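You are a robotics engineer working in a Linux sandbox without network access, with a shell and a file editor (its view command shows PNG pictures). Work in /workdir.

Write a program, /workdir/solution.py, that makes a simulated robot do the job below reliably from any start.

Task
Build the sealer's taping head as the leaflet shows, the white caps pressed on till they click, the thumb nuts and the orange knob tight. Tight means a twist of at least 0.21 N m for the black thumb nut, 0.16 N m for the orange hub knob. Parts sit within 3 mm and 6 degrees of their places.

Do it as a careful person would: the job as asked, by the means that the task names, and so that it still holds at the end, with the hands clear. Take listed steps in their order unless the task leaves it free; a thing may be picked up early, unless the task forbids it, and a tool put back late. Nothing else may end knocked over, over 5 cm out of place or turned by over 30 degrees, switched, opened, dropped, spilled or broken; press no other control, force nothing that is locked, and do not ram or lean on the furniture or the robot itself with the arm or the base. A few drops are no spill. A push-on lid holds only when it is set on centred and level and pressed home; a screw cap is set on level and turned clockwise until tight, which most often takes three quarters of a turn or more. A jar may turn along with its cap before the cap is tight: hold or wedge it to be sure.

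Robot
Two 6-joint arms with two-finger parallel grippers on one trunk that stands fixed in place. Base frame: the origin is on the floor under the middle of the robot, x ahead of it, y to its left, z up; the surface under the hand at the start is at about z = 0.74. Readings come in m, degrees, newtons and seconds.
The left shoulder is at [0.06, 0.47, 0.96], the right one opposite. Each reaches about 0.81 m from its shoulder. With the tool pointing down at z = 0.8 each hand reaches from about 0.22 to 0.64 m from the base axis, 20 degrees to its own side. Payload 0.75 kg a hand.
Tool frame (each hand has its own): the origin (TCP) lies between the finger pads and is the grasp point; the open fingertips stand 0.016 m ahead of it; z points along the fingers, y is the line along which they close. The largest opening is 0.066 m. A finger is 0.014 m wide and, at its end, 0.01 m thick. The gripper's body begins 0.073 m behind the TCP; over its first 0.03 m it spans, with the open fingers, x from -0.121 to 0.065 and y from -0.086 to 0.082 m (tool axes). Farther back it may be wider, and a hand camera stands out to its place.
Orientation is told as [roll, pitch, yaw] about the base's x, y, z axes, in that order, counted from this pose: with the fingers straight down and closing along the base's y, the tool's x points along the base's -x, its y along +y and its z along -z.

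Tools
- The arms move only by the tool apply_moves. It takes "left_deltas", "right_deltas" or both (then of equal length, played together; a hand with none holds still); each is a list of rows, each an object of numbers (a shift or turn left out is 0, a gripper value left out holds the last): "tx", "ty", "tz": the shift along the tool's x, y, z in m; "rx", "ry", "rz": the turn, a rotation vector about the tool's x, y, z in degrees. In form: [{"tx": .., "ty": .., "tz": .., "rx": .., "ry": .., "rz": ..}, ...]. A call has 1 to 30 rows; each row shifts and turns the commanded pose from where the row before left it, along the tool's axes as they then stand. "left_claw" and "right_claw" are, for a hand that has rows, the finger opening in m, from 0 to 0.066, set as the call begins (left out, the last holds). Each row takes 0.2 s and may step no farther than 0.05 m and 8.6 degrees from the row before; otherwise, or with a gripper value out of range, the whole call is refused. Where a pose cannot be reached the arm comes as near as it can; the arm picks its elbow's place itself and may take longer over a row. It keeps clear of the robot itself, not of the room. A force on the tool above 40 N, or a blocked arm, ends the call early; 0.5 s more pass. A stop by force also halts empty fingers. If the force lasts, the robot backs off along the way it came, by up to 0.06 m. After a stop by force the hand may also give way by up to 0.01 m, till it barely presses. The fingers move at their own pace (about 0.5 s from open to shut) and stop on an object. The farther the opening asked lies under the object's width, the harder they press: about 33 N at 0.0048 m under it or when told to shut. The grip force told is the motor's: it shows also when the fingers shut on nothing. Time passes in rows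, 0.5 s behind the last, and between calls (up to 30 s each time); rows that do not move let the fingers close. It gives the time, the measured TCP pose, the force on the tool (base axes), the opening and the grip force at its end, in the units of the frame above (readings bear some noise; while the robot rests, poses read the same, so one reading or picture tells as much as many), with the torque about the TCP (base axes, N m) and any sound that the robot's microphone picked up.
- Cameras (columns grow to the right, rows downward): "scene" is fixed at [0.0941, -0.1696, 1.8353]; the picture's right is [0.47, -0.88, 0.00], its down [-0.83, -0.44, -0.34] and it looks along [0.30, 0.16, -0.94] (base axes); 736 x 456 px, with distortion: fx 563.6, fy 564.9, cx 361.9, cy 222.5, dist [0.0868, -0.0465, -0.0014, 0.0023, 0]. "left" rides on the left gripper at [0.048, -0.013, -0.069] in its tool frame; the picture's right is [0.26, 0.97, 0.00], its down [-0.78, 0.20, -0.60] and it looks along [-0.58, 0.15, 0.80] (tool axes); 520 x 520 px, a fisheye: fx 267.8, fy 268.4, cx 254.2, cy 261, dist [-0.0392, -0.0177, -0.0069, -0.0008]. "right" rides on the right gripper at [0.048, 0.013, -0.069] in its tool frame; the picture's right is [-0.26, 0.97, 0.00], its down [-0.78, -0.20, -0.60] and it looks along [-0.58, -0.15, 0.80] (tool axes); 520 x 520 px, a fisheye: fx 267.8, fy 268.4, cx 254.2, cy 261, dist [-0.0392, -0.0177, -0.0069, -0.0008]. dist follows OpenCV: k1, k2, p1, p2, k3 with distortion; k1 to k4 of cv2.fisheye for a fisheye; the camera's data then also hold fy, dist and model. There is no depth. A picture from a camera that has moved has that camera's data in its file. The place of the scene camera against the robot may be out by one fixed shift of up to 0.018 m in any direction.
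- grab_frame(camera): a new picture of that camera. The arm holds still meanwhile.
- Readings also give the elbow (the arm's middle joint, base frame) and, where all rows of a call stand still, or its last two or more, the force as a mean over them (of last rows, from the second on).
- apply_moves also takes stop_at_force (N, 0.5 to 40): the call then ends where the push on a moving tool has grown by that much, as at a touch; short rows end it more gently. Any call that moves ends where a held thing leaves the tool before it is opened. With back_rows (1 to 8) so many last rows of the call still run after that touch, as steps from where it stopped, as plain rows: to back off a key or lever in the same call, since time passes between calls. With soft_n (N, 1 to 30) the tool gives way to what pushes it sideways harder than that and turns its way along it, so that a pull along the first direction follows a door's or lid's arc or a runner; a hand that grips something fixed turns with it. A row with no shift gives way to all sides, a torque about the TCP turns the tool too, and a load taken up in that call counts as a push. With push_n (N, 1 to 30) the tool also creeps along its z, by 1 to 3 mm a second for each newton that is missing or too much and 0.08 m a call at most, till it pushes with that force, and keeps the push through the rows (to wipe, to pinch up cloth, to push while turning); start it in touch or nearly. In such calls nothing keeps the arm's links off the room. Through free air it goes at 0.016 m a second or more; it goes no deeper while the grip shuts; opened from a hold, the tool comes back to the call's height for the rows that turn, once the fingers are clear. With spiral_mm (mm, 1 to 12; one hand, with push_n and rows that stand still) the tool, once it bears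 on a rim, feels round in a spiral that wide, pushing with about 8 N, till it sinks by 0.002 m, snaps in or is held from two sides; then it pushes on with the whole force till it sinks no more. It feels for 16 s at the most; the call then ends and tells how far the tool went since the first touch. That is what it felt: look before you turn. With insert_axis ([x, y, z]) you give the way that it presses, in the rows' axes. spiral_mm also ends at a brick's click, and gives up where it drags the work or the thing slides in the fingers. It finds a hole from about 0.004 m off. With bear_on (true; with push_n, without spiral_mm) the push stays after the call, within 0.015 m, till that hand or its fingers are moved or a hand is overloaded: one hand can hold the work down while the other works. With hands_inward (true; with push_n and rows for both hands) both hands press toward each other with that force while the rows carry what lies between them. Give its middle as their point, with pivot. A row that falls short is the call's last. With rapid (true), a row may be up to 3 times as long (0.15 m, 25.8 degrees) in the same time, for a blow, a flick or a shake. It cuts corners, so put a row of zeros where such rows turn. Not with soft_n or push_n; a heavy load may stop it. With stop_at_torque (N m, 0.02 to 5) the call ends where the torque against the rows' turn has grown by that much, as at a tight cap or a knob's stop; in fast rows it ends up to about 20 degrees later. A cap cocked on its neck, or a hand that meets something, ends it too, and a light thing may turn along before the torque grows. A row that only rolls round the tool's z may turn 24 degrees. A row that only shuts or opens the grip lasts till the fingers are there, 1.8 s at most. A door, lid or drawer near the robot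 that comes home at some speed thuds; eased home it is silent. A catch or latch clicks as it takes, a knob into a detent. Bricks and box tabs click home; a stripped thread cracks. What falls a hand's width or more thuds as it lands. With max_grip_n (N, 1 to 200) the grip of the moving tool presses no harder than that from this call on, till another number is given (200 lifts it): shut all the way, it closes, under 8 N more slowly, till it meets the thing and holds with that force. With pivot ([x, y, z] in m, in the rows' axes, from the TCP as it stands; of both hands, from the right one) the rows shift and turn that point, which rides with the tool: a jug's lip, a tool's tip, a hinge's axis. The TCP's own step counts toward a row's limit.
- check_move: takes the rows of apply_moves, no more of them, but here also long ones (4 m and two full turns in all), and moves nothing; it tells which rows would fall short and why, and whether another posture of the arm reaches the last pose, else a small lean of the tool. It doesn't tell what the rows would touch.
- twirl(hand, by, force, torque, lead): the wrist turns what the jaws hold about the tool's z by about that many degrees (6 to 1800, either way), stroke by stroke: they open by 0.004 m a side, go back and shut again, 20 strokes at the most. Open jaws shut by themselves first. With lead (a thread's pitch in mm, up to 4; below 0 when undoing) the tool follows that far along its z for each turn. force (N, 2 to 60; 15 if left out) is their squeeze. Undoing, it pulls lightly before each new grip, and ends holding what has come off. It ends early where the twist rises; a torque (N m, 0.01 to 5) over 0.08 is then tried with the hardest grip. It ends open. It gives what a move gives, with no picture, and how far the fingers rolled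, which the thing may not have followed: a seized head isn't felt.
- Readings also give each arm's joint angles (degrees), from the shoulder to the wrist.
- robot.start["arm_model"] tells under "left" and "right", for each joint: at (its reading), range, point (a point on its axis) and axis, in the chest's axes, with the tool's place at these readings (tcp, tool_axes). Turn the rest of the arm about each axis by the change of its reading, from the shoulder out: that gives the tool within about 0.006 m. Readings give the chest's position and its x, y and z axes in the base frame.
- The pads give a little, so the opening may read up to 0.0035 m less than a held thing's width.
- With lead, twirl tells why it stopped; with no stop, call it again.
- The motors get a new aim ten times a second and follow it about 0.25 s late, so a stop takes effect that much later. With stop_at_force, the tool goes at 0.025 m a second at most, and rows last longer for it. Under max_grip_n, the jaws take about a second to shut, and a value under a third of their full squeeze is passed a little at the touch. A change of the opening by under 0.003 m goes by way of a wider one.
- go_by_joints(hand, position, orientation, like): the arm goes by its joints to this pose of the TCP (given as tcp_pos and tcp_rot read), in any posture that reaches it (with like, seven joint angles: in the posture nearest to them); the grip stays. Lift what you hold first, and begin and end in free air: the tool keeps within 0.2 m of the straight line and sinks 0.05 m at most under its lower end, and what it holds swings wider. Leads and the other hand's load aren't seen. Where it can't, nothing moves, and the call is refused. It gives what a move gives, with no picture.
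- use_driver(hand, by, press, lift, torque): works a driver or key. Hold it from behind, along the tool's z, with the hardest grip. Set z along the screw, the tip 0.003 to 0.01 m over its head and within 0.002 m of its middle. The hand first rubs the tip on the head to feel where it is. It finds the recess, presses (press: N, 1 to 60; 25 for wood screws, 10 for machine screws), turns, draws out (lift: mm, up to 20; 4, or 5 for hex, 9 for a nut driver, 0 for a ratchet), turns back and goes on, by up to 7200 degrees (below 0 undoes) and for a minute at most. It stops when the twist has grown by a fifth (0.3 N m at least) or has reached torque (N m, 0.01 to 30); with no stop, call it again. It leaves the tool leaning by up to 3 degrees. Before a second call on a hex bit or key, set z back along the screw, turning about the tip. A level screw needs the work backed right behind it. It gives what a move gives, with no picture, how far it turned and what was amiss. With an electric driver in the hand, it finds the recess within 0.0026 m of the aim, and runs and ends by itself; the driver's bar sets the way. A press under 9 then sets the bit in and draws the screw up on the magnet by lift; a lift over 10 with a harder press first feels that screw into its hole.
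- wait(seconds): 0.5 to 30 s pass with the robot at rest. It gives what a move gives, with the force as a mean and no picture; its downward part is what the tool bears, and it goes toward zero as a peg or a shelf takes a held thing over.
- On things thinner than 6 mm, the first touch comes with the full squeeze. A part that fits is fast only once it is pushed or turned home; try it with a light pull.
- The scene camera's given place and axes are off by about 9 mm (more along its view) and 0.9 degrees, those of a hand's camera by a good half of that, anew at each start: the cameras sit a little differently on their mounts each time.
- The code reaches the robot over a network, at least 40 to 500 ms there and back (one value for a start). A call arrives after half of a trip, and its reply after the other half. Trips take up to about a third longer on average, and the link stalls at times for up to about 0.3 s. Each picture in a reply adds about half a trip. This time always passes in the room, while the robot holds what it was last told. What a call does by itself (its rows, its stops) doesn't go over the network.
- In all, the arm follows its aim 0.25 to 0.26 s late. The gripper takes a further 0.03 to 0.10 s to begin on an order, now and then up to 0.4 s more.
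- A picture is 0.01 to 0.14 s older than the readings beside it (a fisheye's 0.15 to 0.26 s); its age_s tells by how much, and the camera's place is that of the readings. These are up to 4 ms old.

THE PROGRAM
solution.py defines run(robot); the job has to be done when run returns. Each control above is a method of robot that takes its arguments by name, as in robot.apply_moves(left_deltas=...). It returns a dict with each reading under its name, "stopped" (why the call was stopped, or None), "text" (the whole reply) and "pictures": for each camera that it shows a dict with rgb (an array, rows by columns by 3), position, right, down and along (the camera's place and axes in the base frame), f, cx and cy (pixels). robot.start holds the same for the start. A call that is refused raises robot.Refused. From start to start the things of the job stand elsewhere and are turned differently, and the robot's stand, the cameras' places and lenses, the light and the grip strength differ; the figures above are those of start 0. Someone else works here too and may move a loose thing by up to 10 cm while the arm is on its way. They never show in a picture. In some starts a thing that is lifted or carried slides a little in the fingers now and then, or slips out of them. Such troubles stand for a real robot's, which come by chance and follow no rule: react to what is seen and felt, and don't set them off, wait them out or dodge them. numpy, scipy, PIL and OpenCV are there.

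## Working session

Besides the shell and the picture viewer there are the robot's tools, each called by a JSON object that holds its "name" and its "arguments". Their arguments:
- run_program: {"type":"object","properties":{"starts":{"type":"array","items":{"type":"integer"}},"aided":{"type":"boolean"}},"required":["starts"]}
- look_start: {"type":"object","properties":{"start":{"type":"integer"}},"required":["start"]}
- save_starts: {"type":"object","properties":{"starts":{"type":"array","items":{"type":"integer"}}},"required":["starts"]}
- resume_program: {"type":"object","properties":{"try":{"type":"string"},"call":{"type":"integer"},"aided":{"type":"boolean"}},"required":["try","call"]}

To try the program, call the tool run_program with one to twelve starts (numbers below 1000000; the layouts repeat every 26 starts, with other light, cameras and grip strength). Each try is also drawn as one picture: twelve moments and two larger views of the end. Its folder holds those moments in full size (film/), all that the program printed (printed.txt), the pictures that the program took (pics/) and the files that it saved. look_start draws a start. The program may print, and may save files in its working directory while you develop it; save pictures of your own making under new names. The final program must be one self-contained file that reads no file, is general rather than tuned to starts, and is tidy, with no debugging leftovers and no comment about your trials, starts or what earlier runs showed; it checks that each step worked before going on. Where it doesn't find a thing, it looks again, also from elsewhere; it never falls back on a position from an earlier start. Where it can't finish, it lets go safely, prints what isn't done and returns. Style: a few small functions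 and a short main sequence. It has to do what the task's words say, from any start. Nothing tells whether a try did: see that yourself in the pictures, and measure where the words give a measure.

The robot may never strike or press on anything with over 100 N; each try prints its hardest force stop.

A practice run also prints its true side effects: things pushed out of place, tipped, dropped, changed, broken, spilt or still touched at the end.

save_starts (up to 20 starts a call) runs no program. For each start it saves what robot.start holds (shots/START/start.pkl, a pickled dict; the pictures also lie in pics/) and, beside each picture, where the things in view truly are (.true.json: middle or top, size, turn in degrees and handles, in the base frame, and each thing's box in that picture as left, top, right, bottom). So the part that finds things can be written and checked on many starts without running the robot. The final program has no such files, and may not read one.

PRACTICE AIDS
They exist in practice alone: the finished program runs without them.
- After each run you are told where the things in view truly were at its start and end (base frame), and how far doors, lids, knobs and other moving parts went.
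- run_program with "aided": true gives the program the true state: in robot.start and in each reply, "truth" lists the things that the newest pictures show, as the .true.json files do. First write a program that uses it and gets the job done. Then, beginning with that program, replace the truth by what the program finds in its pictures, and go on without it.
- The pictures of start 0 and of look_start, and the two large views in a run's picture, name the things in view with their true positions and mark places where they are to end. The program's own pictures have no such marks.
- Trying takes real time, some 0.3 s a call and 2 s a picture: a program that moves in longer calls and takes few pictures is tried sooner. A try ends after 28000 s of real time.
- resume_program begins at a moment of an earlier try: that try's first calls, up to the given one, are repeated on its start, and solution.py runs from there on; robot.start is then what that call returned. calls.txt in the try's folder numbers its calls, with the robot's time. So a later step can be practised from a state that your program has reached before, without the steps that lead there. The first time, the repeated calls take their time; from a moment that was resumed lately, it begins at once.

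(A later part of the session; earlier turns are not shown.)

```bash
cd /workdir; cat src/i_bench.py src/j_skills.py
```

```text
# ---------------------------------------------------------------- the bench and what lies on it

# Poses of the left hand (x, y, z, yaw, tilt; the right one's are their mirror images) that show the plate and the table.
PLATE_VIEWS = [(330, 90, 960, 0, 0), (400, 0, 960, -45, 20), (430, 140, 930, -90, 0), (400, 200, 920, -60, 35),
               (420, 60, 930, 20, 25), (520, 90, 960, -20, 20), (330, 260, 960, 0, 0)]
TABLE_VIEWS = [(520, 260, 960, 0, 5), (640, 240, 960, -20, 30), (660, 420, 960, 0, 22), (660, 600, 960, 0, 22),
               (520, 600, 960, 0, 0), (520, 430, 960, 0, 0), (330, 430, 960, 0, 0), (330, 600, 960, 0, 0)]


def view_pose(arm, x, y, z, yaw, tilt):
    side = np.sign(SHOULDER[arm.side][1])
    return pose((x, side * y, z), turn('z', side * yaw) @ turn('y', -tilt) @ DOWN)


def yaw_of(T):
    return np.degrees(np.arctan2(T[1, 0], T[0, 0]))


class Seat:
    """A part's place on its hosts, and how far it slides down its post to get there."""

    def __init__(self, kind, hosts, xyz, entry, yaw=0):
        self.kind, self.hosts, self.entry, self.local = kind, hosts, entry, pose(xyz, turn('z', yaw))
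        self.part = Thing(kind, self.T)
        self.part.loose = False

    @property
    def pins(self):
        return [put(host.T, (at, 0, 14)) for host, at in zip(self.hosts, (BLACK_PIN_AT, BLUE_PIN_AT))]

    @property
    def T(self):
        if self.kind != 'link':
            return self.hosts[0].T @ self.local
        left, right = self.pins
        return pose((left + right) / 2, turn('z', np.degrees(np.arctan2(*(left - right)[1::-1]))))


def leaflet_steps(plate):
    """The seats of all parts in the leaflet's order."""
    swings = [Seat(kind, [plate], (*at, 16), 55.7, yaw)
              for kind, at, yaw in zip(('black arm', 'blue arm'), PIVOTS, (212, 148))]
    black, blue = ([seat.part] for seat in swings)
    return [*swings, Seat('link', black + blue, (0, 0, 0), 14.5),
            Seat('red roller', black, (AXLE_AT, 0, 6), 51.6), Seat('black roller', blue, (AXLE_AT, 0, 6), 51.6),
            *(Seat('cap', swing, (AXLE_AT, 0, 58), 7.6) for swing in (black, blue)),
            *(Seat(f'{colour} roller', [plate], (*at, 16), 55.6) for colour, at in zip(('white', 'brass', 'white'), AXLES)),
            *(Seat('tube', [plate], (*at, 16), 71.7) for at in POSTS),
            Seat('cover', [plate], (0, 0, 76), 11.7),
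            *(Seat('nut', [plate], (*at, 80), 7.7) for at in POSTS),
            Seat('hub', [plate], (*MAST, 16), 75.5), Seat('roll', [plate], (*MAST, 20), 41.2),
            Seat('knob', [plate], (*MAST, 81.6), 9.9)]


class Bench:
    """The two arms, the scene (all things known, with their poses) and the seats of the parts."""

    def __init__(self, robot):
        readings = dict(robot.start)
        self.arms = [Arm(robot, side, readings) for side in SHOULDER]
        self.scene, self.seats, self.plate, self.on_table = [], [], None, None

    def terrain(self, without=None):
        return Terrain([thing for thing in self.scene if thing is not without])

    def spots(self, thing):
        """Free places for the thing on the table, away from the work."""
        taken = Terrain([other for other in self.scene + [seat.part for seat in self.seats] if other is not thing])
        return free_spots(taken, self.on_table, length(thing.shape.rims[:, :2] - thing.shape.centre[:2]).max())

    def park(self, arm):
        if length(arm.tool[:3, 3] - arm.home[:3, 3]) > 40:
            arm.travel(arm.home, self.terrain(arm.held))

    def go(self, arm, T, gap=None):
        """Takes an arm to a pose once the other one is out of its way."""
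        self.park(self.arms[arm is self.arms[0]])
        arm.travel(T, self.terrain(arm.held), gap)

    def view_from(self, arm, T):
        self.go(arm, T, 66)
        return arm.look()

    def learn_from(self, arm, view):
        """Improves the arm's model, and the plate's place, by a view of the plate."""
        plate = self.plate if arm.model.sightings else first_sight_of_plate(view)
        if plate and view.at(view.clear, view.pixels(put(plate.T, plate.shape.rims[::5, :3]))).mean() > .3:
            information = fit_camera(view, [plate], [], (10, 10, 10, 2, 2, 2), 20)
            if support([plate], [view], [])[0] > .35:
                self.plate = self.plate or plate
                self.scene = [self.plate]
                arm.model.add_sighting(view.q, inv(plate.T) @ view.T, information)
                calibrate([a.model for a in self.arms if a.model.sightings], self.plate, False)

    def survey(self):
        """Learns both arms' errors and finds the plate and all else on the table."""
        seen = []
        for arm in self.arms:
            for spot in PLATE_VIEWS + TABLE_VIEWS:
                seen.append((arm, self.view_from(arm, view_pose(arm, *spot))))
                if spot in PLATE_VIEWS:
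                    self.learn_from(*seen[-1])
            if len(arm.model.sightings) < 3:
                raise Unfinished('the base plate was not found')
        for arm, view in seen:
            view.T = arm.model.tool(view.q) @ arm.model.mount
        self.on_table = take_stock([view for _, view in seen], self.scene)
        self.seats = leaflet_steps(self.plate)

    def review(self, views):
        """Forgets the loose things that the views should show and do not, and looks for all that is missing."""
        for thing in [thing for thing in self.scene if thing.loose]:
            near = [view for view in views_of(thing, views) if length(thing.centre - view.eye) < 350]
            score, count = support([thing], near, self.scene, 3) if len(near) > 2 else (1, 0)
            if count > 60 and score < .2:
                self.scene.remove(thing)
        take_stock(views, self.scene, self.on_table)

    def search_near(self, place):
        """Looks at the surroundings of a place from several sides."""
        views, arm = [], self.arms[int(place[1] < 0)]
        arm.fix, out = np.eye(4), place[:2] - SHOULDER[arm.side][:2]
        bearing = np.degrees(np.arctan2(out[1], out[0]))
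        for ahead, aside, yaw in ((-140, 70, -25), (-30, 110, -55), (-40, 0, 0), (-30, -110, 55), (-140, -70, 25)):
            x, y = put(pose((*place[:2], 0), turn('z', bearing)), (ahead, aside, 0))[:2]
            far = length((x, y) - SHOULDER[arm.side][:2])
            T = pose((x, y, 920), turn('z', bearing) @ turn('y', -25 * ramp(far, 500, 680)) @ turn('z', yaw) @ DOWN)
            if far > 240:
                views.append(self.view_from(arm, T))
        self.review(views)

    def search_all(self):
        """Looks over the whole table again, from other places than before."""
        views = []
        for arm in self.arms:
            arm.fix, shift = np.eye(4), np.random.uniform((-40, -40, 0, -25, 0), (0, 40, 0, 25, 0))
            views += [self.view_from(arm, view_pose(arm, *spot + shift)) for spot in PLATE_VIEWS + TABLE_VIEWS]
        self.review(views)

    def loose(self, kind):
        """The loose things of a kind; searches for them if none is known."""
        for searches_left in (2, 1, 0):
            things = [thing for thing in self.scene if thing.kind == kind and thing.loose]
            if things:
                return things
            if searches_left:
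                self.search_all()
        raise Unfinished(f'no {kind} was found')

    def look_at_work(self, arm):
        """Takes a picture, and measures in it what the hand holds, where the hand is and how the swing arms stand."""
        view = arm.look()
        if arm.held:
            arm.check_grip(view)
        start, covers = view.T, [seat.part for seat in self.seats if seat.kind == 'cover' and seat.part in self.scene]
        fit_camera(view, [self.plate, *covers], self.scene, (2, 2, 2, .3, .3, .3), 5)
        arm.fix = view.T @ inv(start) @ arm.fix
        if arm.held:
            arm.held.T = view.T @ inv(start) @ arm.held.T
        return view

    def measure_swing(self, swing, views):
        """Finds how far a swing arm, with all that rides on it, is turned on its pivot."""
        riders = [seat.part for seat in self.seats if seat.hosts == [swing] and seat.part in self.scene]
        if support([swing, *riders], views, self.scene)[1] > 40:
            search_fit([swing, *riders], views, self.scene, (.02, .02, .02, .01, .01, 3), swing.T,
                       [pose(rot=turn('z', yaw)) for yaw in (-12, -9, -6, -3, 3, 6, 9, 12)])
        for seat in self.seats:
            if swing in seat.hosts:
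                seat.part.T = seat.T


# ---------------------------------------------------------------- picking and placing

def grip(arm, kind):
    """Shuts the fingers and makes sure that they hold a thing of this kind."""
    arm.set_gap(0)
    if not -6 < arm.gap - HOLDS[kind].width < 4.5:
        raise Mishap(f'the fingers missed the {kind}')


def let_go(arm):
    arm.held.T = arm.tool @ arm.grip
    arm.set_gap(HOLDS[arm.held.kind].width + 2 * SIDE_ROOM[0])
    arm.held = None


def pick(bench, move):
    """Looks at the thing from close by and grasps it; does not if it lies too far from where the move expects it."""
    arm, thing, views = move.arm, move.thing, []
    arm.fix, thing.T = np.eye(4), move.source
    lowest = put(thing.T @ move.grasp, finger_points(move.opening))[:, 2].min()
    clear = put(thing.T, thing.shape.rims[:, :3])[:, 2].max() - lowest
    for height in (70, 12):
        above = within_reach(arm.side, raised(thing.T @ move.grasp, clear + height))
        arm.slide(above, 18, still=4) if views else bench.go(arm, above, move.opening)
        views.append(arm.look())
        lean = .3 if thing.level else 3
        fit_things([thing], views, bench.scene, (3, 3, 1.5, lean, lean, 3), 10)
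        if support([thing], views[-1:], bench.scene)[0] < .2:
            bench.scene.remove(thing)
            raise Mishap(f'the {thing.kind} is not where it was')
    if length(thing.centre - put(move.source, thing.shape.centre)) > 6:
        return False
    tool = thing.T @ move.grasp
    arm.settle(within_reach(arm.side, raised(tool, clear + 12)), 2)
    if not arm.descend(tool):
        raise Mishap(f'something is in the way of the fingers at the {thing.kind}')
    arm.settle(tool, 1.5, tries=2)
    grip(arm, thing.kind)
    miss = inv(tool) @ arm.tool
    arm.held, arm.grip = thing, inv(move.grasp @ pose(miss[:3, 3] * (1, 0, 1), spin(spin_of(miss[:3, :3]) * (0, 1, 0))))
    return True


def at_rest(thing):
    """The pose in which a thing that is let go on the table comes to rest."""
    axis = thing.T[:3, 2]
    if axis[2] > .7:
        return resting(thing.kind, thing.centre[:2], turn('z', yaw_of(thing.T)))
    return resting(thing.kind, thing.centre[:2], turn('z', np.degrees(np.arctan2(axis[1], axis[0]))) @ LYING)


def put_down(bench, arm, target):
    """Sets the held thing on the table."""
    thing = arm.held
    bench.go(arm, raised(target, 25) @ inv(arm.grip))
    arm.check_grip(arm.look())
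    arm.descend(raised(target, 6) @ inv(arm.grip))
    arm.slide(raised(arm.tool, target[2, 3] - (arm.tool @ arm.grip)[2, 3] - 1), 3, free=False)
    let_go(arm)
    thing.T, thing.level = at_rest(thing), True
    arm.rise(40)


def set_aside(bench, arm):
    """Puts the held thing down, as it is held, wherever the arm can."""
    thing, grasp, terrain = arm.held, inv(arm.grip), bench.terrain(arm.held)
    thing.T = arm.tool @ arm.grip
    targets = np.array([resting(thing.kind, spot, turn('z', yaw) @ at_rest(thing)[:3, :3])
                        for spot in bench.spots(thing) for yaw in range(0, 360, 20)]).reshape(-1, 4, 4)
    cost = [grasp_costs([arm], terrain, Thing(thing.kind, T), (T @ grasp)[None], 30, SIDE_ROOM[:1])[0].min() for T in targets]
    if not np.isfinite(cost).any():
        raise Unfinished(f'there is no room to put the {thing.kind} down')
    put_down(bench, arm, targets[np.argmin(cost)])


def height_on(seat, arm):
    return (inv(seat.T) @ arm.tool @ arm.grip)[2, 3]


def aim_at(bench, arm, seat, offset):
    """Brings the held thing right over its post, by sight; offset is its pose on the seat when it is let go."""
    def at(height):
        return raised(seat.T @ offset, height - offset[2, 3]) @ inv(arm.grip)

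    terrain = bench.terrain(arm.held)
    top = max(seat.entry, terrain.depths(seat.T[None], arm.held.shape.skin, [terrain.heights])[0].max())
    arm.fix, views = np.eye(4), []
    bench.go(arm, at(top + 26))
    for height in (top + 12, seat.entry + 3):
        views.append(bench.look_at_work(arm))
        for host in seat.hosts:
            if host is not bench.plate:
                bench.measure_swing(host, views)
        arm.slide(at(max(height, top + 3)), 5, still=4)
    arm.settle(at(top + 3), .9, arm.grip[:3, 3])
    return arm.descend(at(seat.entry + 2))


def thread_on(bench, arm, seat, offset):
    """Gets the held thing's hole onto its post, by feel where sight is not enough."""
    for width in (3, 4, 6):
        aim_at(bench, arm, seat, offset)
        arm.slide(raised(arm.tool, seat.entry - 6 - height_on(seat, arm)), 3, free=False)
        if height_on(seat, arm) > seat.entry - 3:
            arm.press(8, spiral_mm=width)
        if height_on(seat, arm) < seat.entry - 2:
            return
        arm.rise(25)
    raise Mishap(f'the {seat.kind} did not go onto its post')


def lower(arm, seat, drop):
    """Slides the held thing down its post."""
    while (before := height_on(seat, arm)) > drop + 1.5:
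        arm.slide(raised(arm.tool, max(-16, drop - 1 - before)), 5, free=False, still=1)
        if height_on(seat, arm) > before - 2:
            break


def check_seated(bench, arm, thing, seat):
    """Rises from the part and makes sure that it sits in its place."""
    arm.rise(75)
    arm.set_gap(66)
    views = [bench.look_at_work(arm)]
    thing.T = seat.T @ pose(rot=turn('z', yaw_of(inv(seat.T) @ thing.T)))
    swings = seat.part is seat.hosts[0] or 'arm' in seat.kind
    others = [raised(np.eye(4), height) for height in np.arange(4, seat.entry + 12, 4)]
    others += [pose(rot=turn('z', yaw)) for yaw in (-8, -4, 4, 8) if swings]
    thing.support = search_fit([thing], views, bench.scene, (.7, .7, 3, 1.5, 1.5, 2), thing.T, others)
    off = inv(seat.T) @ thing.T
    lifted = (put(off, thing.shape.rims[:, :3]) - thing.shape.rims[:, :3])[:, 2].max()
    bench.report = off, lifted
    if thing.support < .2:
        bench.scene.remove(thing)
        raise Mishap(f'the {seat.kind} is not on its post')
    if lifted > 3.5:
        thing.level = False
        return False
    bench.scene[bench.scene.index(thing)] = seat.part
    seat.part.T = seat.T @ pose(rot=turn('z', yaw_of(off) * (seat.kind not in ('cover', 'link'))))
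    return True


def press_cap(arm, seat):
    arm.press(25, 10)


def screw_down(bench, arm, seat):
    thing, grasp = arm.held, inv(arm.grip)
    terrain = bench.terrain(thing)
    start = arm.tool @ arm.grip
    start = raised(seat.T @ pose(rot=turn('z', yaw_of(inv(seat.T) @ start))), height_on(seat, arm))
    yaws = np.arange(0, -241, -15)
    tools = start @ poses((0, 0, 0), about(2, yaws)) @ grasp
    cost = grasp_costs([arm], terrain, Thing(seat.kind, start), tools, 20, SIDE_ROOM[:1])[0][0]
    count = max(np.cumprod(np.isfinite(cost)).sum(), 4)
    if arm.tool[2, 2] < -.997 and seat.local[1, 3] > 100:
        for k in range(3):
            arm.call('twirl', hand=arm.side, by=1080, force=15, torque=.3, lead=1.25)
            L('TWIRL', height_on(seat, arm), arm.readings['text'])
            if 'rose' in arm.readings['text'] or 'tight' in arm.readings['text']:
                break
        arm.aim = arm.q
        return
    for stroke in range(16):
        h0, t0 = height_on(seat, arm), yaw_of(arm.tool @ arm.grip)
        tools = raised(seat.T @ pose(rot=turn('z', yaw_of(inv(seat.T) @ start))), h0) @ poses(np.outer(yaws[:count], (0, 0, 1.25 / 360)), about(2, yaws[:count])) @ grasp
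        done = not arm.follow(tools[1:], free=False, still=1, stop_at_torque=.3)
        L('STROKE', stroke, 'of', yaws[count - 1], 'h %.1f > %.1f' % (h0, height_on(seat, arm)), 'turned %.0f' % ((t0 - yaw_of(arm.tool @ arm.grip)) % 360), done)
        arm.set_gap(HOLDS[seat.kind].width + 9)
        arm.look()
        if done and stroke > 12:
            return
        turned = int(round((yaw_of(start) - yaw_of(arm.tool @ arm.grip)) % 360 / 15))
        arm.follow(tools[min(turned, count - 1)::-1])
        arm.settle(tools[0], 1.2, arm.grip[:3, 3], 2)
        grip(arm, seat.kind)


def carry_out(bench, move, seat=None):
    """Makes one move; tells whether it has put the part on the seat."""
    arm, thing = move.arm, move.thing
    offset = seat and inv(seat.T) @ move.target
    try:
        if not pick(bench, move):
            return False
        if not (seat and move.final):
            put_down(bench, arm, move.target)
            return False
        thread_on(bench, arm, seat, offset)
        if seat.kind in SCREWS:
            screw_down(bench, arm, seat)
        elif seat.kind == 'cap':
            press_cap(arm, seat)
        else:
            lower(arm, seat, offset[2, 3])
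        let_go(arm)
        return check_seated(bench, arm, thing, seat)
    except Mishap as mishap:
        recover(bench, arm, thing, mishap)
        return False


def recover(bench, arm, thing, mishap):
    """Empties the hand after a mishap and finds out where things are."""
    if arm.held and arm.gap > HOLDS[thing.kind].width - 6:
        set_aside(bench, arm)
        return
    if arm.held:
        arm.held = None
        bench.scene.remove(thing)
        thing.T = arm.tool @ arm.grip
    arm.set_gap(max(arm.gap, HOLDS[thing.kind].width + 7))
    bench.search_near(thing.centre)


def is_shut_in(bench, thing, newcomer):
    """Whether the newcomer would touch the thing or keep the fingers from it."""
    points = put(thing.T, thing.shape.skin[::5])
    beside = length(points[:, None, :2] - put(newcomer.T, newcomer.shape.rims[::2, :3])[:, :2]).min()
    if beside > 60:
        return False
    terrain = Terrain([other for other in bench.scene if other is not thing] + [newcomer])
    cost = min(grasp_costs(bench.arms, terrain, Thing(thing.kind, T), T @ grasps_of(thing.kind)[0], 30, SIDE_ROOM)[0].min()
               for T in equivalents(thing))
    return beside < 8 or cost > 1.5


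def move_away(bench, thing):
    """Takes a loose thing to a free place on the table."""
    spots, terrain = bench.spots(thing), bench.terrain(thing)
    goals = [resting(thing.kind, spot, turn('z', yaw_of(thing.T))) for spot in spots]
    goals.sort(key=lambda goal: length(goal[:3, 3] - thing.centre))
    move = min((plan_move(bench.arms, terrain, spots, thing, goal, 0) for goal in goals[:3]), key=lambda move: move.cost)
    if np.isfinite(move.cost):
        carry_out(bench, move)


def fit_part(bench, seat):
    """Brings a part to its seat."""
    for attempt in range(8):
        moves = [plan_move(bench.arms, bench.terrain(thing), bench.spots(thing), thing, seat.T, seat.entry, .1 * attempt)
                 for thing in bench.loose(seat.kind)]
        move = min(moves, key=lambda move: move.cost + length(move.thing.centre - seat.T[:3, 3]) / 400)
        others = [thing for thing in bench.scene if thing.loose and thing is not move.thing]
        in_the_way = [thing for thing in others if is_shut_in(bench, thing, seat.part)] if attempt < 4 else []
        if not np.isfinite(move.cost):
            in_the_way += sorted(others, key=lambda thing: length(thing.centre - move.thing.centre) - thing.shape.radius)[:1]
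        if in_the_way:
            move_away(bench, in_the_way[0])
        elif carry_out(bench, move, seat):
            return
    raise Unfinished(f'the {seat.kind} could not be fitted')
```

```bash
cd /workdir; cat dev/log.py dev/try2.py build.py lg.sh tmp/sv.py tmp/sz.py
```

```text
import pickle,time,traceback,builtins
np.set_printoptions(precision=1,suppress=True,linewidth=220)
class Dev: calls=0; t=0; snaps=[]; f=None; bench=None; view=None; depth=0; part=0
def L(*a):
    Dev.f=Dev.f or open('log.txt','w'); builtins.print('%4d %6.1f'%(Dev.calls,Dev.t),*a,file=Dev.f,flush=True)
def wrap(owner,name,before=None,after=None):
    get=(lambda: globals()[name]) if owner is None else (lambda: getattr(owner,name)); old=get()
    def new(*a,**k):
        s=before(*a,**k) if before else None
        r=old(*a,**k)
        if after: after(r,s,*a,**k)
        return r
    globals().__setitem__(name,new) if owner is None else setattr(owner,name,new)
STD=('time:','left_','right_','chest','left joints','right joints','stops so far','truth')
def f1(a): return '['+' '.join('%.1f'%x for x in np.ravel(a))+']'
def f2(a): return '['+' '.join('%.2f'%x for x in np.ravel(a))+']'
def P6(T): return f1(T[:3,3])+f1(spin_of(T[:3,:3]))
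def FT(arm): return 'F'+f1(arm.readings[arm.side+'_force'])+' T'+f2(arm.readings[arm.side+'_torque'])
def _call(r,s,arm,name,**k):
    Dev.calls+=1; R=arm.readings; Dev.t=R['time']
    odd=[l for l in R['text'].split('\n') if l and not l.startswith(STD)] if name!='grab_frame' else []
    opt=' '.join('%s=%s'%(a,np.round(b,3) if not isinstance(b,str) else b) for a,b in k.items() if 'deltas' not in a and a!='insert_axis')
    if name!='grab_frame' and (odd or R['stopped'] or 'push' in opt or 'claw=0.0 ' in opt+' '): L('  call',opt,'gap %.1f'%arm.gap,'grip',R[arm.side+'_finger_force'],FT(arm),' | '.join(odd).replace('; the commanded pose is now the measured one','').replace(' (the readings are from after the stop)',''))
    if odd and not getattr(Dev,'keys',0) and 'sound' in ' '.join(odd): Dev.keys=1; L('KEYS',list(R))
    if R['stopped']: L('  .',[l for l in R['text'].split('\n') if l.startswith('stops so far')])
wrap(Arm,'call',after=_call)
def _look(v,s,arm):
    v.n=Dev.calls; v.side=arm.side; v.gap=arm.gap; v.mount=arm.model.mount; p=dict(arm.readings['pictures'][arm.side]); p['rgb']=cv2.imencode('.jpg',p['rgb'],[1,95,cv2.IMWRITE_JPEG_SAMPLING_FACTOR,cv2.IMWRITE_JPEG_SAMPLING_FACTOR_444])[1]
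    pickle.dump(dict(pic=p,T=v.T,side=arm.side,gap=arm.gap,mount=v.mount,q=v.q,gain=v.gain,truth=arm.readings.get('truth')),open('v%04d.pkl'%v.n,'wb'))
wrap(Arm,'look',after=_look)
def _fol(r,s,arm,path,free=True,**k):
    T=path[-1]; p=arm.grip[:3,3] if arm.held else (0,0,0); e=put(arm.tool,p)-put(T,p)
    L('   %s %s n%d to %s miss %s%s %s'%(arm.side[0],'free' if free else 'touch',len(path),f1(put(T,p)),f1(e),f1(spin_of(arm.tool[:3,:3]@T[:3,:3].T)),FT(arm)))
    pickle.dump(dict(n=Dev.calls,t=Dev.t,side=arm.side,free=free,held=arm.held and arm.held.kind,q0=s[0],aim0=s[1],bias0=s[2],target=arm.joints(np.array(path)),q=arm.q,aim=arm.aim,sent=Dev.sent,k=k,way=arm.landing[0],ok=r),open('moves.pkl','ab'))
wrap(Arm,'follow',lambda arm,*a,**k:(arm.q,arm.aim,arm.bias.copy()),_fol)
wrap(Arm,'send',lambda arm,aims,*a,**k:setattr(Dev,'sent',np.array(aims)))
def snap(tag,views,things,T0,scene):
    pickle.dump(dict(tag=tag,views=[(v.n,v.T) for v in views],ks=[scene.index(t) for t in things if t in scene],T0=T0,scene=[(t.kind,t.T,t.loose) for t in scene]),open('snaps.pkl','ab'))
def _ft0(things,*a,**k): Dev.depth+=1; return things[0].T
def _ft(r,T0,things,views,scene,spread,a=None,b=None):
    Dev.depth-=1
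    if Dev.depth: return
    thing=things[0]; frame=a if isinstance(a,np.ndarray) else b
    F=pose(thing.centre) if frame is None else frame; d=inv(F)@thing.T@inv(T0)@F; s=support(things,views[-1:],scene)
    L('  fit',thing.kind,'v%d'%views[-1].n,'moved',P6(d),'sup %.2f/%d'%s,'at',f1(thing.centre),'yaw %.1f'%yaw_of(thing.T) if 'arm' in thing.kind else ''); snap('fit' if scene else 'grip',views,things,T0,scene or Dev.bench.scene)
wrap(None,'fit_things',_ft0,_ft); wrap(None,'search_fit',_ft0,_ft)
def _fc(r,T0,view,things,scene,spread,reach):
    if Dev.depth: return
    p=put(view.T,(0,0,120)); d=view.T@inv(T0); L('  cam v%d'%view.n,'moved',f1(put(d,p)-p)+f2(spin_of(d[:3,:3])),'sup',*['%.2f/%d'%support([t],[view],scene) for t in things]); snap('cam',[view],things,T0,scene)
wrap(None,'fit_camera',lambda v,*a:v.T,_fc)
def describe(t): return '%s(%.0f %.0f %.0f t%.0f%s s%.2f)'%(t.kind,*t.centre,np.degrees(np.arccos(np.clip(t.T[2,2],-1,1))),'L' if t.level else '',t.support)
def _in(*a,**k): Dev.depth+=1; return time.process_time(),list(Dev.bench.scene) if Dev.bench else []
def _ts(r,s,views,scene,*a):
    Dev.depth-=1; L('stock %.0fs'%(time.process_time()-s[0]),len(scene),' '.join(describe(t) for t in scene if t not in s[1]))
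    pickle.dump(dict(views=[(v.n,v.T) for v in views],scene=[(t.kind,t.T,t.loose,t.level) for t in scene],before=[(t.kind,t.T,t.loose,t.level) for t in s[1]],on_table=r),open('stock%04d.pkl'%Dev.calls,'wb'))
wrap(None,'take_stock',_in,_ts)
def _out(*a,**k): Dev.depth-=1
wrap(None,'first_sight_of_plate',_in,_out)
def tiltof(T): return np.degrees(np.arccos(np.clip(-T[2,2],-1,1)))*(1 if T[2,0]<=0 else -1)
def _pm(b,m,seat=None): L('MOVE',describe(m.thing),m.arm.side,'cost %.1f open %.0f tilt %.0f>%.0f'%(m.cost,m.opening,tiltof(m.source@m.grasp),tiltof(m.target@m.grasp)),'tcp',f1(m.grasp[:3,3]),'final' if m.final and seat else 'via',f1(m.target[:3,3]))
wrap(None,'carry_out',_pm)
def note(name,owner=None): wrap(owner,name,lambda *a,**k:L(' '+name.upper(),*[x for x in a if isinstance(x,Exception)],*[describe(x) for x in a if isinstance(x,Thing) and name=='move_away']))
for n in('put_down','aim_at','lower','recover','move_away','set_aside','check_seated'): note(n)
for n in('search_near','search_all'): note(n,Bench)
wrap(None,'check_seated',after=lambda r,s,b,a,t,seat:L('SEATED' if r else 'NOT SEATED',t.kind,P6(b.report[0]),'lifted %.1f sup %.2f'%(b.report[1],t.support)))
wrap(Arm,'press',after=lambda r,s,arm,*a,**k:L('  pressed to',f1((arm.tool@arm.grip)[:3,3] if arm.held else arm.tool[:3,3])))
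def _bi(b,robot): Dev.bench=b
wrap(Bench,'__init__',_bi)
def save_state(bench,extra=None):
    keep=[(a.robot,a.readings) for a in bench.arms]
    for a in bench.arms: a.robot=a.readings=None
    import io; f=io.BytesIO(); f.write(pickle.dumps(plain((bench,extra)))); open('state%04d.pkl'%Dev.calls,'wb').write(f.getvalue())
    for a,k in zip(bench.arms,keep): a.robot,a.readings=k
def plain(o,memo=None):
    memo={} if memo is None else memo
    if id(o) in memo: return memo[id(o)]
    if type(o).__name__ in('Bench','Arm','Model','Thing','Seat'):
        d=memo[id(o)]={'__cls':type(o).__name__}; d.update({k:plain(v,memo) for k,v in o.__dict__.items()}); return d
    if isinstance(o,(list,tuple)): return type(o)(plain(x,memo) for x in o)
    if isinstance(o,dict): return {k:plain(v,memo) for k,v in o.items()}
    return o
def unplain(o,memo=None):
    memo={} if memo is None else memo
    if id(o) in memo: return memo[id(o)]
    if isinstance(o,dict) and '__cls' in o:
        x=memo[id(o)]=object.__new__(globals()[o['__cls']]); x.__dict__.update({k:unplain(v,memo) for k,v in o.items() if k!='__cls'}); return x
    if isinstance(o,(list,tuple)): return type(o)(unplain(x,memo) for x in o)
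    if isinstance(o,dict): return {k:unplain(v,memo) for k,v in o.items()}
    return o
def load_state(path,robot):
    bench,extra=unplain(pickle.load(open(path,'rb'))); R=dict(robot.start); Dev.bench=bench; Dev.calls=int(path[-8:-4])
    for a in bench.arms: a.robot,a.readings=robot,R
    return bench,extra
def run(robot):
    try:
        bench=Bench(robot); bench.survey(); save_state(bench)
        late=bench.plate.T[1,3]>25 or abs(bench.plate.T[1,3])<25 and bench.plate.T[0,3]<400
        for seat in bench.seats[10:] if late else bench.seats[:10]:
            try: fit_part(bench,seat)
            except Unfinished as e:
                L('UNFINISHED',e)
                if seat.kind not in('nut','cap','white roller','brass roller','knob'): break
            save_state(bench)
            if Dev.t>1300: break
    except Exception: L(traceback.format_exc()); print(traceback.format_exc()[-300:])
import glob,sys
src=''.join(open(f).read() for f in sorted(glob.glob('/workdir/src/*.py')))
open('/workdir/tmp/sol.py','w').write(src)
if len(sys.argv)>1:
    extra=''.join('\n\n'+open('/workdir/dev/'+a+'.py').read() for a in sys.argv[1:] if a!='final')
    open('/workdir/solution.py','w').write(src+extra)
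#!/bin/bash
# lg.sh run from to [all]
awk -v a=$2 -v b=$3 '$1+0>=a && $1+0<=b' runs/$1/log.txt | sed "s/  */ /g; s/^ //; s/-0\.0\b/0/g; s/\b0\.0\b/0/g; s/\b0\././g; s/^\([0-9]*\) \([0-9]*\)\.[0-9]/\1 \2/" | if [ -z "$4" ]; then grep -v ' free n\| touch n'; else cat; fi | cut -c1-${W:-220}
from dv import *
def snaps(run):
    f=open(f'/workdir/runs/{run}/snaps.pkl','rb'); o=[]
    while True:
        try: o.append(pickle.load(f))
        except EOFError: return o
def vload(run,n,T=None):
    d=pickle.load(open(f'/workdir/runs/{run}/v{n:04d}.pkl','rb')); p=dict(d['pic']); p['rgb']=cv2.imdecode(p['rgb'],1); v=View(p,d['gain']); v.T=d['T']; v.n=n; v.q=d['q']; v.mount=d['mount']; v.gap=d['gap']; v.side=d['side']
    blank_hand(v,v.T@inv(d['mount']),d['gap'])
    if T is not None: v.T=T
    return v
def mk(e):
    t=Thing(e[0],e[1])
    if len(e)>2: t.loose=e[2]
    if len(e)>3: t.level=e[3]
    return t
def state(run,n):
    S=[s for s in snaps(run) if s['views'][-1][0]==n]
    if not S: return vload(run,n),[],[]
    s=S[-1]; sc=[mk(e) for e in s['scene']]; return vload(run,n,s['views'][-1][1]),sc,[sc[k] for x in S for k in x["ks"]]
if __name__=='__main__':
    ims=[]; run=sys.argv[1]; k=float(sys.argv[2])
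    for a in sys.argv[3:]:
        if 'start' in a: run=a; continue
        v,sc,th=state(run,int(a.rstrip('r'))); im=overlay(v,[] if a[-1]=='r' else th,sc,k,False).copy(); cv2.putText(im,a,(5,20),0,.6,(255,255,0),2); ims.append(im)
    import os; os.system('rm -f /workdir/tmp/m0.png'); sheet(ims,min(len(ims),int(1600/(520*k))))
from sv import *
# sz.py run tag half n n ... : zoom on the thing of the snaps with this tag
def get(run,n,tag):
    s=[s for s in snaps(run) if s['views'][-1][0]==n and s['tag']==tag][-1]; sc=[mk(e) for e in s['scene']]; v=vload(run,n,s['views'][-1][1])
    if tag=='grip': blank_hand(v,v.T@inv(v.mount),v.gap,True)
    return v,sc,[sc[k] for k in s['ks']],s
def zoom(v,th,sc,h,size=390,gamma=.55,c=None):
    c=v.pixels(th[0].centre) if c is None else c; k=size/(2*h); M=np.array([[k,0,size/2-k*c[0]],[0,k,size/2-k*c[1]]])
    im=cv2.warpAffine((255*(np.clip(v.rgb,0,255)/255)**gamma).astype(np.uint8),M,(size,size),flags=cv2.INTER_CUBIC)
    for t in th:
        f=trace(v,*visible_edges(v,t,sc),2)
        if not len(f.points): continue
        w=match(f,np.zeros(len(f.points)),2)[1]
        for u,wi in zip(v.pixels(f.points)@M[:,:2].T+M[:,2],w): cv2.circle(im,tuple(np.rint(u*16).astype(int)),14,(0,255,255) if wi>.25 else (255,0,255),-1,cv2.LINE_AA,4)
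    return im[::-1,::-1].copy()
if __name__=='__main__':
    ims=[]; run,tag,h=sys.argv[1],sys.argv[2],float(sys.argv[3])
    for a in sys.argv[4:]:
        if 'start' in a: run=a; continue
        if a.isalpha(): tag=a; continue
        v,sc,th,s=get(run,int(a),tag); im=zoom(v,th,[] if tag=='grip' else sc,h); cv2.putText(im,run[9:]+':'+a,(5,20),0,.6,(255,255,0),2); ims.append(im)
    import os; os.system('rm -f /workdir/tmp/m0.png'); sheet(ims,min(len(ims),4))
```

```bash
cd /workdir; ls runs/012_start11 | grep -v '^v0' | tr '\n' ' '; grep -n "MOVE\|SEATED\|RECOVER\|UNFIN\|heard" runs/012_start11/log.txt | cut -c1-170 | head -70
```

```text
calls.txt film film.png log.txt moves.pkl pics printed.txt snaps.pkl solution.py state0063.pkl state0092.pkl state0139.pkl state0217.pkl state0308.pkl stock0063.pkl stock0233.pkl stock0371.pkl stock0386.pkl stock0402.pkl stock0417.pkl stock0432.pkl stock0450.pkl stock0465.pkl 45:  63  151.7 MOVE black arm(284 112 773 t0L s0.52) left cost 0.0 open 40 tilt -0>0 tcp [0.0 2.0 46.0] final [364.6 -0.7 756.0]
73:  89  228.0  CHECK_SEATED
77:  92  232.2 SEATED black arm [0.2 -0.0 0.1][-0.1 -0.0 0.9] lifted 0.2 sup 0.35
78:  92  232.2 MOVE blue arm(460 127 773 t0L s0.50) left cost 2.8 open 40 tilt 0>0 tcp [0.0 2.0 46.0] via [294.6 138.0 740.0]
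98: 111  270.1 MOVE blue arm(336 138 773 t0L s0.47) right cost 0.9 open 40 tilt -25>-25 tcp [-0.0 -1.8 45.2] final [364.5 -200.7 756.0]
125: 136  324.4  CHECK_SEATED
129: 139  328.6 SEATED blue arm [0.5 -0.1 0.0][0.1 -0.5 -0.1] lifted 0.8 sup 0.47
130: 139  328.6 MOVE link(544 267 761 t0L s0.49) left cost 1.4 open 36 tilt -15>-15 tcp [25.0 0.0 15.5] final [363.4 -82.8 770.0]
161: 164  384.8  CHECK_SEATED
165: 167  388.9 NOT SEATED link [-0.6 -2.2 8.0][2.7 -1.7 -1.6] lifted 11.4 sup 0.77
166: 167  388.9 MOVE link(366 -84 782 t3 s0.77) right cost 1.0 open 36 tilt 3>0 tcp [22.0 0.0 13.4] final [363.4 -82.9 770.0]
196: 192  436.8  CHECK_SEATED
200: 195  440.9 NOT SEATED link [-0.1 0.7 6.2][1.7 1.5 0.1] lifted 9.2 sup 0.57
201: 195  440.9 MOVE link(363 -83 781 t2 s0.57) right cost 0.7 open 36 tilt -12>-10 tcp [12.8 0.0 9.0] final [363.4 -82.9 770.0]
228: 214  472.3  CHECK_SEATED
232: 217  476.8 SEATED link [0.2 1.1 -0.1][0.9 -0.9 -0.1] lifted 1.8 sup 0.61
233: 217  476.8 MOVE red roller(403 -625 764 t0L s0.76) right cost 0.0 open 66 tilt 0>-0 tcp [1.9 -0.5 32.0] final [294.1 -48.2 762.0]
238: 221  487.0  RECOVER the red roller is not where it was
247: 233  511.7 MOVE red roller(413 -710 765 t0L s0.78) right cost 0.0 open 66 tilt 0>-0 tcp [1.7 -1.0 32.0] final [294.1 -48.2 762.0]
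312: 280  640.2  CHECK_SEATED
316: 283  644.3 NOT SEATED red roller [0.0 -2.2 3.6][3.9 3.8 -74.9] lifted 5.7 sup 0.45
317: 283  644.3 MOVE red roller(294 -49 791 t5 s0.45) right cost 0.1 open 66 tilt -1>5 tcp [2.0 0.0 32.2] final [296.9 -52.0 762.0]
347: 305  697.3  CHECK_SEATED
351: 308  701.4 SEATED red roller [-0.4 1.9 -0.5][-0.6 -0.1 -74.3] lifted -0.3 sup 0.75
352: 308  701.4  MOVE_AWAY cap(287 -185 746 t0L s0.40)
353: 308  701.4 MOVE cap(287 -185 746 t0L s0.40) right cost 2.5 open 36 tilt 10>10 tcp [-0.2 -0.4 22.6] via [258.0 -104.0 740.0]
368: 323  732.4 MOVE black roller(619 -596 764 t0L s0.79) right cost 0.1 open 66 tilt -5>-5 tcp [-1.0 1.7 31.8] final [289.4 -160.8 762.0]
410: 357  811.0  CHECK_SEATED
414: 360  815.2  RECOVER the black roller is not on its post
422: 371  838.4 MOVE black roller(255 -210 764 t90L s0.49) right cost 3.3 open 66 tilt -25>65 tcp [0.8 0.0 33.8] final [283.3 -175.4 762.0]
430: 377  852.5  RECOVER something is in the way of the fingers at the black roller
437: 386  874.0 MOVE black roller(254 -210 763 t90L s0.49) right cost 3.2 open 66 tilt -25>65 tcp [-0.8 0.0 33.8] final [283.3 -175.4 762.0]
446: 393  888.8  RECOVER something is in the way of the fingers at the black roller
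453: 402  910.3 MOVE black roller(254 -210 763 t90L s0.49) right cost 3.3 open 66 tilt -25>65 tcp [-0.8 0.0 33.8] final [283.3 -175.4 762.0]
461: 408  923.7  RECOVER something is in the way of the fingers at the black roller
468: 417  945.1 MOVE black roller(254 -210 763 t90L s0.49) right cost 3.5 open 66 tilt -25>65 tcp [-0.8 0.0 33.8] final [283.3 -175.4 762.0]
476: 423  958.1  RECOVER something is in the way of the fingers at the black roller
483: 432  979.8 MOVE black roller(254 -210 763 t90L s0.49) right cost 3.7 open 66 tilt -25>65 tcp [-0.8 0.0 33.8] final [283.3 -175.4 762.0]
494: 441  997.8  RECOVER something is in the way of the fingers at the black roller
501: 450 1019.6 MOVE black roller(254 -210 763 t90L s0.49) right cost 3.5 open 66 tilt -25>65 tcp [-0.8 0.0 41.8] final [283.3 -175.4 762.0]
509: 456 1032.8  RECOVER something is in the way of the fingers at the black roller
516: 465 1054.2 UNFINISHED the black roller could not be fitted
```

```bash
cd /workdir; grep -h "heard" runs/012_*/log.txt | sed 's/.*heard/heard/' | cut -c1-80 | sort | uniq -c | sort -rn | head; grep -h KEYS runs/012_*/log.txt | head -2; head -5 runs/012_start9/calls.txt | cut -c1-300; ls runs/012_start9/film runs/012_start9/pics | head -30
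```

```text
      1 heard: snap
1 2.3 s go_by_joints
2 4.4 s go_by_joints
3 10.8 s apply_moves
4 11.0 s grab_frame
5 15.9 s apply_moves
runs/012_start9/film:
00_0s.png
01_50s.png
02_96s.png
03_150s.png
04_233s.png
05_328s.png
06_412s.png
07_581s.png
08_805s.png
09_998s.png
10_1173s.png
11_1334s.png

runs/012_start9/pics:
000_left.json
000_left.png
000_right.json
000_right.png
000_scene.json
000_scene.png
005_left.json
005_left.png
007_left.json
007_left.png
010_left.json
010_left.png
013_left.json
013_left.png
016_left.json
```

```bash
cd /workdir; W=170 ./lg.sh 012_start11 233 308 all
```

```text
233 511 stock 1s 24 red roller(413 -710 765 t0L s0.78)
233 511 MOVE red roller(413 -710 765 t0L s0.78) right cost 0 open 66 tilt 0>-0 tcp [1.7 -1.0 32.0] final [294.1 -48.2 762.0]
234 518 r free n12 to [414.9 -711.5 875.8] miss [-.1 -.3 -1.7][.2 .2 -.2] F[-8.7 4.4 .2] T[-.07 -.11 -.03]
235 518 fit red roller v235 moved [.6 0 -1.1][0 0 0] sup .76/196 at [413.7 -710.5 763.4] 
236 520 r free n4 to [415.4 -711.5 816.7] miss [.3 -1.2 2.7][0 -.2 -.2] F[1.4 -.9 2.7] T[.12 .24 -.01]
237 520 fit red roller v237 moved [0 0 .5][0 0 0] sup .76/196 at [413.7 -710.5 763.9] 
238 522 r touch n3 to [415.7 -712.4 807.3] miss [-.1 .1 .5][0 .2 0] F[.7 -.7 3.9] T[.08 .19 .01]
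239 524 r touch n3 to [415.6 -712.1 795.2] miss [0 -.1 -.9][0 -.1 .1] F[1.7 -2.2 3.9] T[.18 .18 -.01]
240 525 r touch n3 to [415.5 -711.8 783.0] miss [.9 .1 .8][0 -.1 .2] F[2.0 -1.0 4.2] T[.14 .17 .00]
241 527 r touch n3 to [415.4 -711.5 770.9] miss [1.6 -.5 -.4][-.1 -.3 .2] F[1.8 -1.6 3.3] T[.09 .19 -.01]
242 529 r free n1 to [415.4 -711.5 770.9] miss [.4 .1 -.6][-.1 -.1 .2] F[7.5 -5.5 -4.7] T[-.02 -.05 -.01]
243 530 call right_claw=0 gap 47.3 grip 33.0 F[5.0 -3.6 -.2] T[-.11 -.23 -.02] 
243 530 AIM_AT
245 540 r free n39 to [294.1 -48.2 846.4] miss [1.7 1.1 -1.7][0 .3 .1] F[-5.3 -11.1 -1.2] T[.18 -.18 .00]
246 540 fit red roller v246 moved [.6 -.7 -.8][.4 -.1 .1] sup .73/181 at [296.5 -48.3 870.8] 
246 540 cam v246 moved [.1 -.4 0][-.05 .01 .05] sup .47/635
246 540 fit black arm v246 moved [0 0 0][0 0 -1.4] sup .21/171 at [342.3 -14.9 788.8] yaw -147.4
247 543 r free n3 to [293.0 -46.5 832.4] miss [1.0 2.0 2.9][.2 -.3 .1] F[.7 3.1 3.3] T[-.17 .18 -.02]
248 543 fit red roller v248 moved [0 0 0][0 0 0] sup .74/181 at [293.2 -45.7 860.3] 
248 543 cam v248 moved [.2 -.1 .2][.06 .04 .01] sup .47/590
248 543 fit black arm v248 moved [0 0 0][0 0 .2] sup .21/170 at [342.3 -15.0 788.8] yaw -147.2
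249 545 r free n3 to [293.1 -46.7 823.4] miss [.2 1.3 1.6][.3 -.3 -.2] F[.8 2.2 2.8] T[-.18 .16 -.03]
250 547 r free n1 to [293.1 -46.7 823.4] miss [0 -1.1 -1.3][-.3 0 -.2] F[-3.6 -4.6 .9] T[.20 -.13 -.04]
251 548 r free n1 to [293.1 -46.7 823.4] miss [1.2 -1.0 -.2][-.2 0 -.2] F[-1.0 -2.0 -6.6] T[.24 -.08 -.03]
252 550 r free n1 to [293.1 -46.7 823.4] miss [-.2 0 .3][-.1 0 .1] F[4.1 6.6 -3.0] T[.00 .03 .00]
253 552 r touch n2 to [293.1 -46.7 815.6] miss [-1.1 .5 1.6][0 .1 .1] F[2.2 1.9 3.1] T[-.21 .17 -.02]
254 554 r touch n4 to [292.0 -46.2 807.6] miss [.2 2.1 5.7][.4 -.2 -.1] F[.7 1.4 13.6] T[-.38 .11 -.01]
255 571 call push_n=8 spiral_mm=3 gap 47.3 grip 32.7 F[-6.7 -5.9 11.7] T[-.34 .11 .03] the right tool went since the first touch: [.0008, .0004, .0001]
255 571 pressed to [292.5 -44.0 813.1]
256 573 r free n3 to [292.5 -44.0 838.1] miss [3.0 .5 -3.3][-.1 -.4 .4] F[-.2 .2 -6.7] T[.22 -.06 -.07]
256 573 AIM_AT
257 575 r free n5 to [293.1 -46.7 846.4] miss [3.8 1.2 1.1][.4 -.6 .7] F[6.1 11.9 -3.4] T[.25 -.05 -.06]
258 575 fit red roller v258 moved [0 0 0][0 0 0] sup .74/181 at [295.8 -46.8 872.5] 
258 575 cam v258 moved [.2 -.1 -.1][-.09 -.05 .06] sup .47/654
258 575 fit black arm v258 moved [0 0 0][0 0 -.4] sup .21/189 at [342.2 -14.8 788.8] yaw -147.7
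259 578 r free n4 to [292.8 -46.1 832.4] miss [4.4 1.6 -2.5][.5 -.6 .7] F[.9 1.6 3.5] T[-.23 .11 .07]
260 578 fit red roller v260 moved [0 0 0][0 0 0] sup .75/182 at [296.6 -46.1 854.9] 
260 578 cam v260 moved [-.2 -.1 .2][.10 .07 -.02] sup .47/561
260 578 fit black arm v260 moved [0 0 0][0 0 -.7] sup .26/132 at [342.0 -14.6 788.8] yaw -148.4
261 581 r free n2 to [292.2 -45.3 823.4] miss [1.5 -1.2 -.5][-.2 0 .1] F[1.6 1.9 2.8] T[-.18 .10 .01]
262 582 r free n1 to [292.2 -45.3 823.4] miss [.7 -1.6 -1.7][-.3 .1 .1] F[-2.3 -3.4 1.1] T[.04 .02 .02]
263 584 r free n1 to [292.2 -45.3 823.4] miss [1.6 0 .6][-.2 -.1 -.3] F[-.2 1.5 -5.1] T[.04 .04 .01]
264 585 r free n1 to [292.2 -45.3 823.4] miss [1.6 1.6 .4][.2 -.2 .4] F[4.1 8.4 -3.3] T[-.01 -.02 -.02]
265 587 r touch n2 to [292.2 -45.3 815.6] miss [-.6 -.1 -.2][-.3 .3 -.1] F[2.2 2.6 3.5] T[-.24 .12 .05]
266 589 r touch n3 to [291.7 -45.4 807.6] miss [-1.0 .9 5.5][.2 -.1 0] F[1.0 2.2 16.3] T[-.45 .09 .02]
267 603 call push_n=8 spiral_mm=4 gap 47.3 grip 32.6 F[5.3 10.9 8.0] T[-.08 .12 .03] the right tool went since the first touch: [.0051, -.007, .0003]
267 603 pressed to [295.4 -51.2 813.2]
268 605 r free n3 to [295.4 -51.2 838.2] miss [1.7 -4.5 -1.1][-.3 -.6 .1] F[5.8 7.5 -10.9] T[.44 -.24 .02]
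268 605 AIM_AT
269 608 r free n5 to [292.2 -45.3 846.4] miss [-1.9 1.8 6.1][.3 -.3 .1] F[-5.9 -10.9 -2.3] T[.20 -.15 .03]
270 608 fit red roller v270 moved [0 0 0][0 0 0] sup .72/181 at [289.7 -44.7 877.6] 
270 608 cam v270 moved [.1 -.2 .1][-.03 .02 .04] sup .45/687
270 608 fit black arm v270 moved [0 0 0][0 0 5.4] sup .28/249 at [343.4 -16.6 788.8] yaw -143.0
271 611 r free n6 to [296.7 -51.9 832.4] miss [4.8 4.5 3.5][1.1 -.8 -.6] F[1.3 2.7 2.6] T[-.19 .21 -.03]
272 611 fit red roller v272 moved [0 0 0][0 0 0] sup .74/182 at [301.1 -49.1 860.8] 
272 611 cam v272 moved [-.2 0 .3][-.03 .08 .01] sup .47/597
272 611 fit black arm v272 moved [0 0 0][0 0 .2] sup .19/171 at [343.5 -16.7 788.8] yaw -142.8
273 613 r free n3 to [296.9 -52.0 823.4] miss [1.6 2.3 1.5][.4 -.2 .3] F[1.0 2.2 3.5] T[-.15 .17 -.09]
274 615 r free n1 to [296.9 -52.0 823.4] miss [-.3 -3.0 -1.4][-.6 -.1 .4] F[3.7 5.0 3.1] T[.16 -.08 -.01]
275 616 r free n1 to [296.9 -52.0 823.4] miss [1.1 3.0 1.8][.3 -.4 -.1] F[-3.4 -7.5 .2] T[-.23 .07 .05]
276 618 r free n1 to [296.9 -52.0 823.4] miss [1.8 2.2 .2][.5 -.1 -.1] F[.7 3.1 2.5] T[-.16 .06 -.02]
277 619 r touch n2 to [296.9 -52.0 815.6] miss [.5 1.6 2.4][.4 -.1 0] F[1.7 2.8 2.6] T[-.17 .18 -.07]
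278 621 r touch n4 to [297.3 -50.4 807.6] miss [-.4 1.1 5.5][.2 -.2 .2] F[1.2 3.2 12.7] T[-.40 .20 -.02]
279 638 call push_n=8 spiral_mm=6 gap 47.3 grip 33.0 F[5.5 4.0 11.0] T[-.31 .08 .03] the right tool went since the first touch: [-.0007, -.0011, -.0512]
279 638 pressed to [296.7 -50.2 761.6]
279 638 LOWER
280 640 CHECK_SEATED
281 643 r free n7 to [290.8 -50.3 861.0] miss [-2.0 -2.4 -3.7][-.8 .4 0] F[-.5 -.2 -6.9] T[.19 -.15 .05]
283 644 cam v283 moved [.2 -.2 -.3][.05 -.04 -.02] sup .46/630
283 644 fit red roller v283 moved [2.1 -.5 3.6][.7 5.0 0] sup .45/193 at [294.0 -48.8 790.5] 
283 644 NOT SEATED red roller [0 -2.2 3.6][3.9 3.8 -74.9] lifted 5.7 sup .45
283 644 MOVE red roller(294 -49 791 t5 s0.45) right cost .1 open 66 tilt -1>5 tcp [2.0 0 32.2] final [296.9 -52.0 762.0]
284 649 r free n10 to [292.0 -47.1 903.2] miss [-2.8 1.0 -1.6][-.1 .5 -.2] F[0 -.7 -5.4] T[.12 -.07 -.02]
285 649 fit red roller v285 moved [-1.8 3.9 -2.9][4.3 3.3 .1] sup .74/184 at [292.4 -45.1 787.2] 
286 652 r free n4 to [290.8 -43.9 842.1] miss [-2.2 -2.1 -6.3][-.4 .2 0] F[.9 2.6 4.5] T[-.25 .08 .03]
287 652 fit red roller v287 moved [-.1 0 -.7][-.2 0 0] sup .71/183 at [292.2 -45.1 786.5] 
288 653 r free n1 to [290.6 -44.0 841.3] miss [-2.0 -1.2 -1.1][-.1 .2 .2] F[-1.6 -.2 -6.1] T[.20 -.12 -.04]
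289 655 r free n1 to [290.6 -44.0 841.3] miss [-1.5 -1.1 -2.0][-.4 .4 0] F[-5.6 -10.2 .2] T[.23 -.10 -.02]
290 657 r touch n3 to [289.5 -44.7 827.9] miss [.2 -.1 -.6][-.1 0 -.1] F[1.5 1.7 3.7] T[-.21 .20 .01]
291 658 r touch n3 to [289.9 -44.5 816.5] miss [-.1 .5 -1.2][0 .3 0] F[.3 3.2 4.4] T[-.26 .08 .03]
292 660 r touch n3 to [290.3 -44.2 805.1] miss [-3.0 .9 -.9][0 .2 .3] F[-.3 -1.5 2.4] T[-.16 .16 -.03]
293 662 r touch n3 to [290.6 -44.0 793.7] miss [1.2 .9 .2][.2 0 .3] F[1.2 2.8 4.0] T[-.17 .18 .03]
294 663 r free n1 to [290.6 -44.0 793.7] miss [-1.5 .2 -2.0][.1 0 .3] F[-.5 -2.3 2.4] T[.13 .02 -.01]
295 665 r free n1 to [290.6 -44.0 793.7] miss [-.6 .6 -1.0][0 0 .1] F[-5.6 -7.9 1.3] T[.22 -.10 -.05]
296 666 call right_claw=0 gap 46.4 grip 33.4 F[-.5 -1.1 .8] T[-.20 .21 -.01] 
296 666 AIM_AT
297 670 r free n9 to [296.9 -52.0 846.4] miss [.6 -2.1 -2.3][-.3 0 -.2] F[-.1 1.3 -6.7] T[.16 -.22 -.05]
298 670 fit red roller v298 moved [-.4 -.6 -.5][.2 -.2 -.2] sup .74/177 at [297.7 -54.6 870.0] 
298 670 cam v298 moved [.2 -.1 -.1][-.09 -.01 .02] sup .52/620
298 670 fit black arm v298 moved [0 0 0][0 0 -3.3] sup .26/236 at [342.6 -15.4 788.8] yaw -146.1
299 673 r free n4 to [294.0 -48.0 832.4] miss [-1.9 -.1 1.2][-.1 0 .4] F[.5 -.7 2.6] T[-.21 .17 .04]
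300 673 fit red roller v300 moved [0 0 0][.1 0 0] sup .73/178 at [292.0 -49.7 858.7] 
300 673 cam v300 moved [0 .2 .2][-.00 -.00 -.01] sup .52/587
300 673 fit black arm v300 moved [0 0 0][0 0 -.1] sup .26/247 at [342.6 -15.4 788.8] yaw -146.2
301 675 r free n3 to [293.9 -47.9 823.4] miss [.2 -.1 -.1][0 .1 .1] F[1.8 2.2 3.2] T[-.16 .16 .02]
302 677 r touch n2 to [293.9 -47.9 815.6] miss [.1 .6 .3][-.1 0 -.1] F[1.9 1.8 2.4] T[-.17 .16 .03]
303 679 r touch n3 to [294.0 -47.4 807.6] miss [-1.6 3.1 5.7][.5 -.2 .1] F[-.4 .3 15.8] T[-.42 .23 .08]
304 696 call push_n=8 spiral_mm=3 gap 46.4 grip 33.2 F[1.3 2.4 3.7] T[-.19 .05 .04] the right tool went since the first touch: [.0028, -.0042, -.052] | stopped in row 2 (
304 696 . []
304 696 pressed to [295.3 -47.6 761.2]
304 696 LOWER
305 697 CHECK_SEATED
306 700 r free n7 to [292.7 -46.9 867.2] miss [-.4 -.3 -3.6][-.4 .5 .2] F[-.9 -.9 -6.3] T[.25 -.05 -.02]
308 701 cam v308 moved [.2 -.1 -.2][-.06 .07 .01] sup .53/586
308 701 fit red roller v308 moved [-2.0 .1 -.5][-.4 -.4 0] sup .75/189 at [295.4 -49.5 786.5] 
308 701 SEATED red roller [-.4 1.9 -.5][-.6 -.1 -74.3] lifted -.3 sup .75
308 701 MOVE_AWAY cap(287 -185 746 t0L s0.40)
308 701 MOVE cap(287 -185 746 t0L s0.40) right cost 2.5 open 36 tilt 10>10 tcp [-.2 -.4 22.6] via [258.0 -104.0 740.0]
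```

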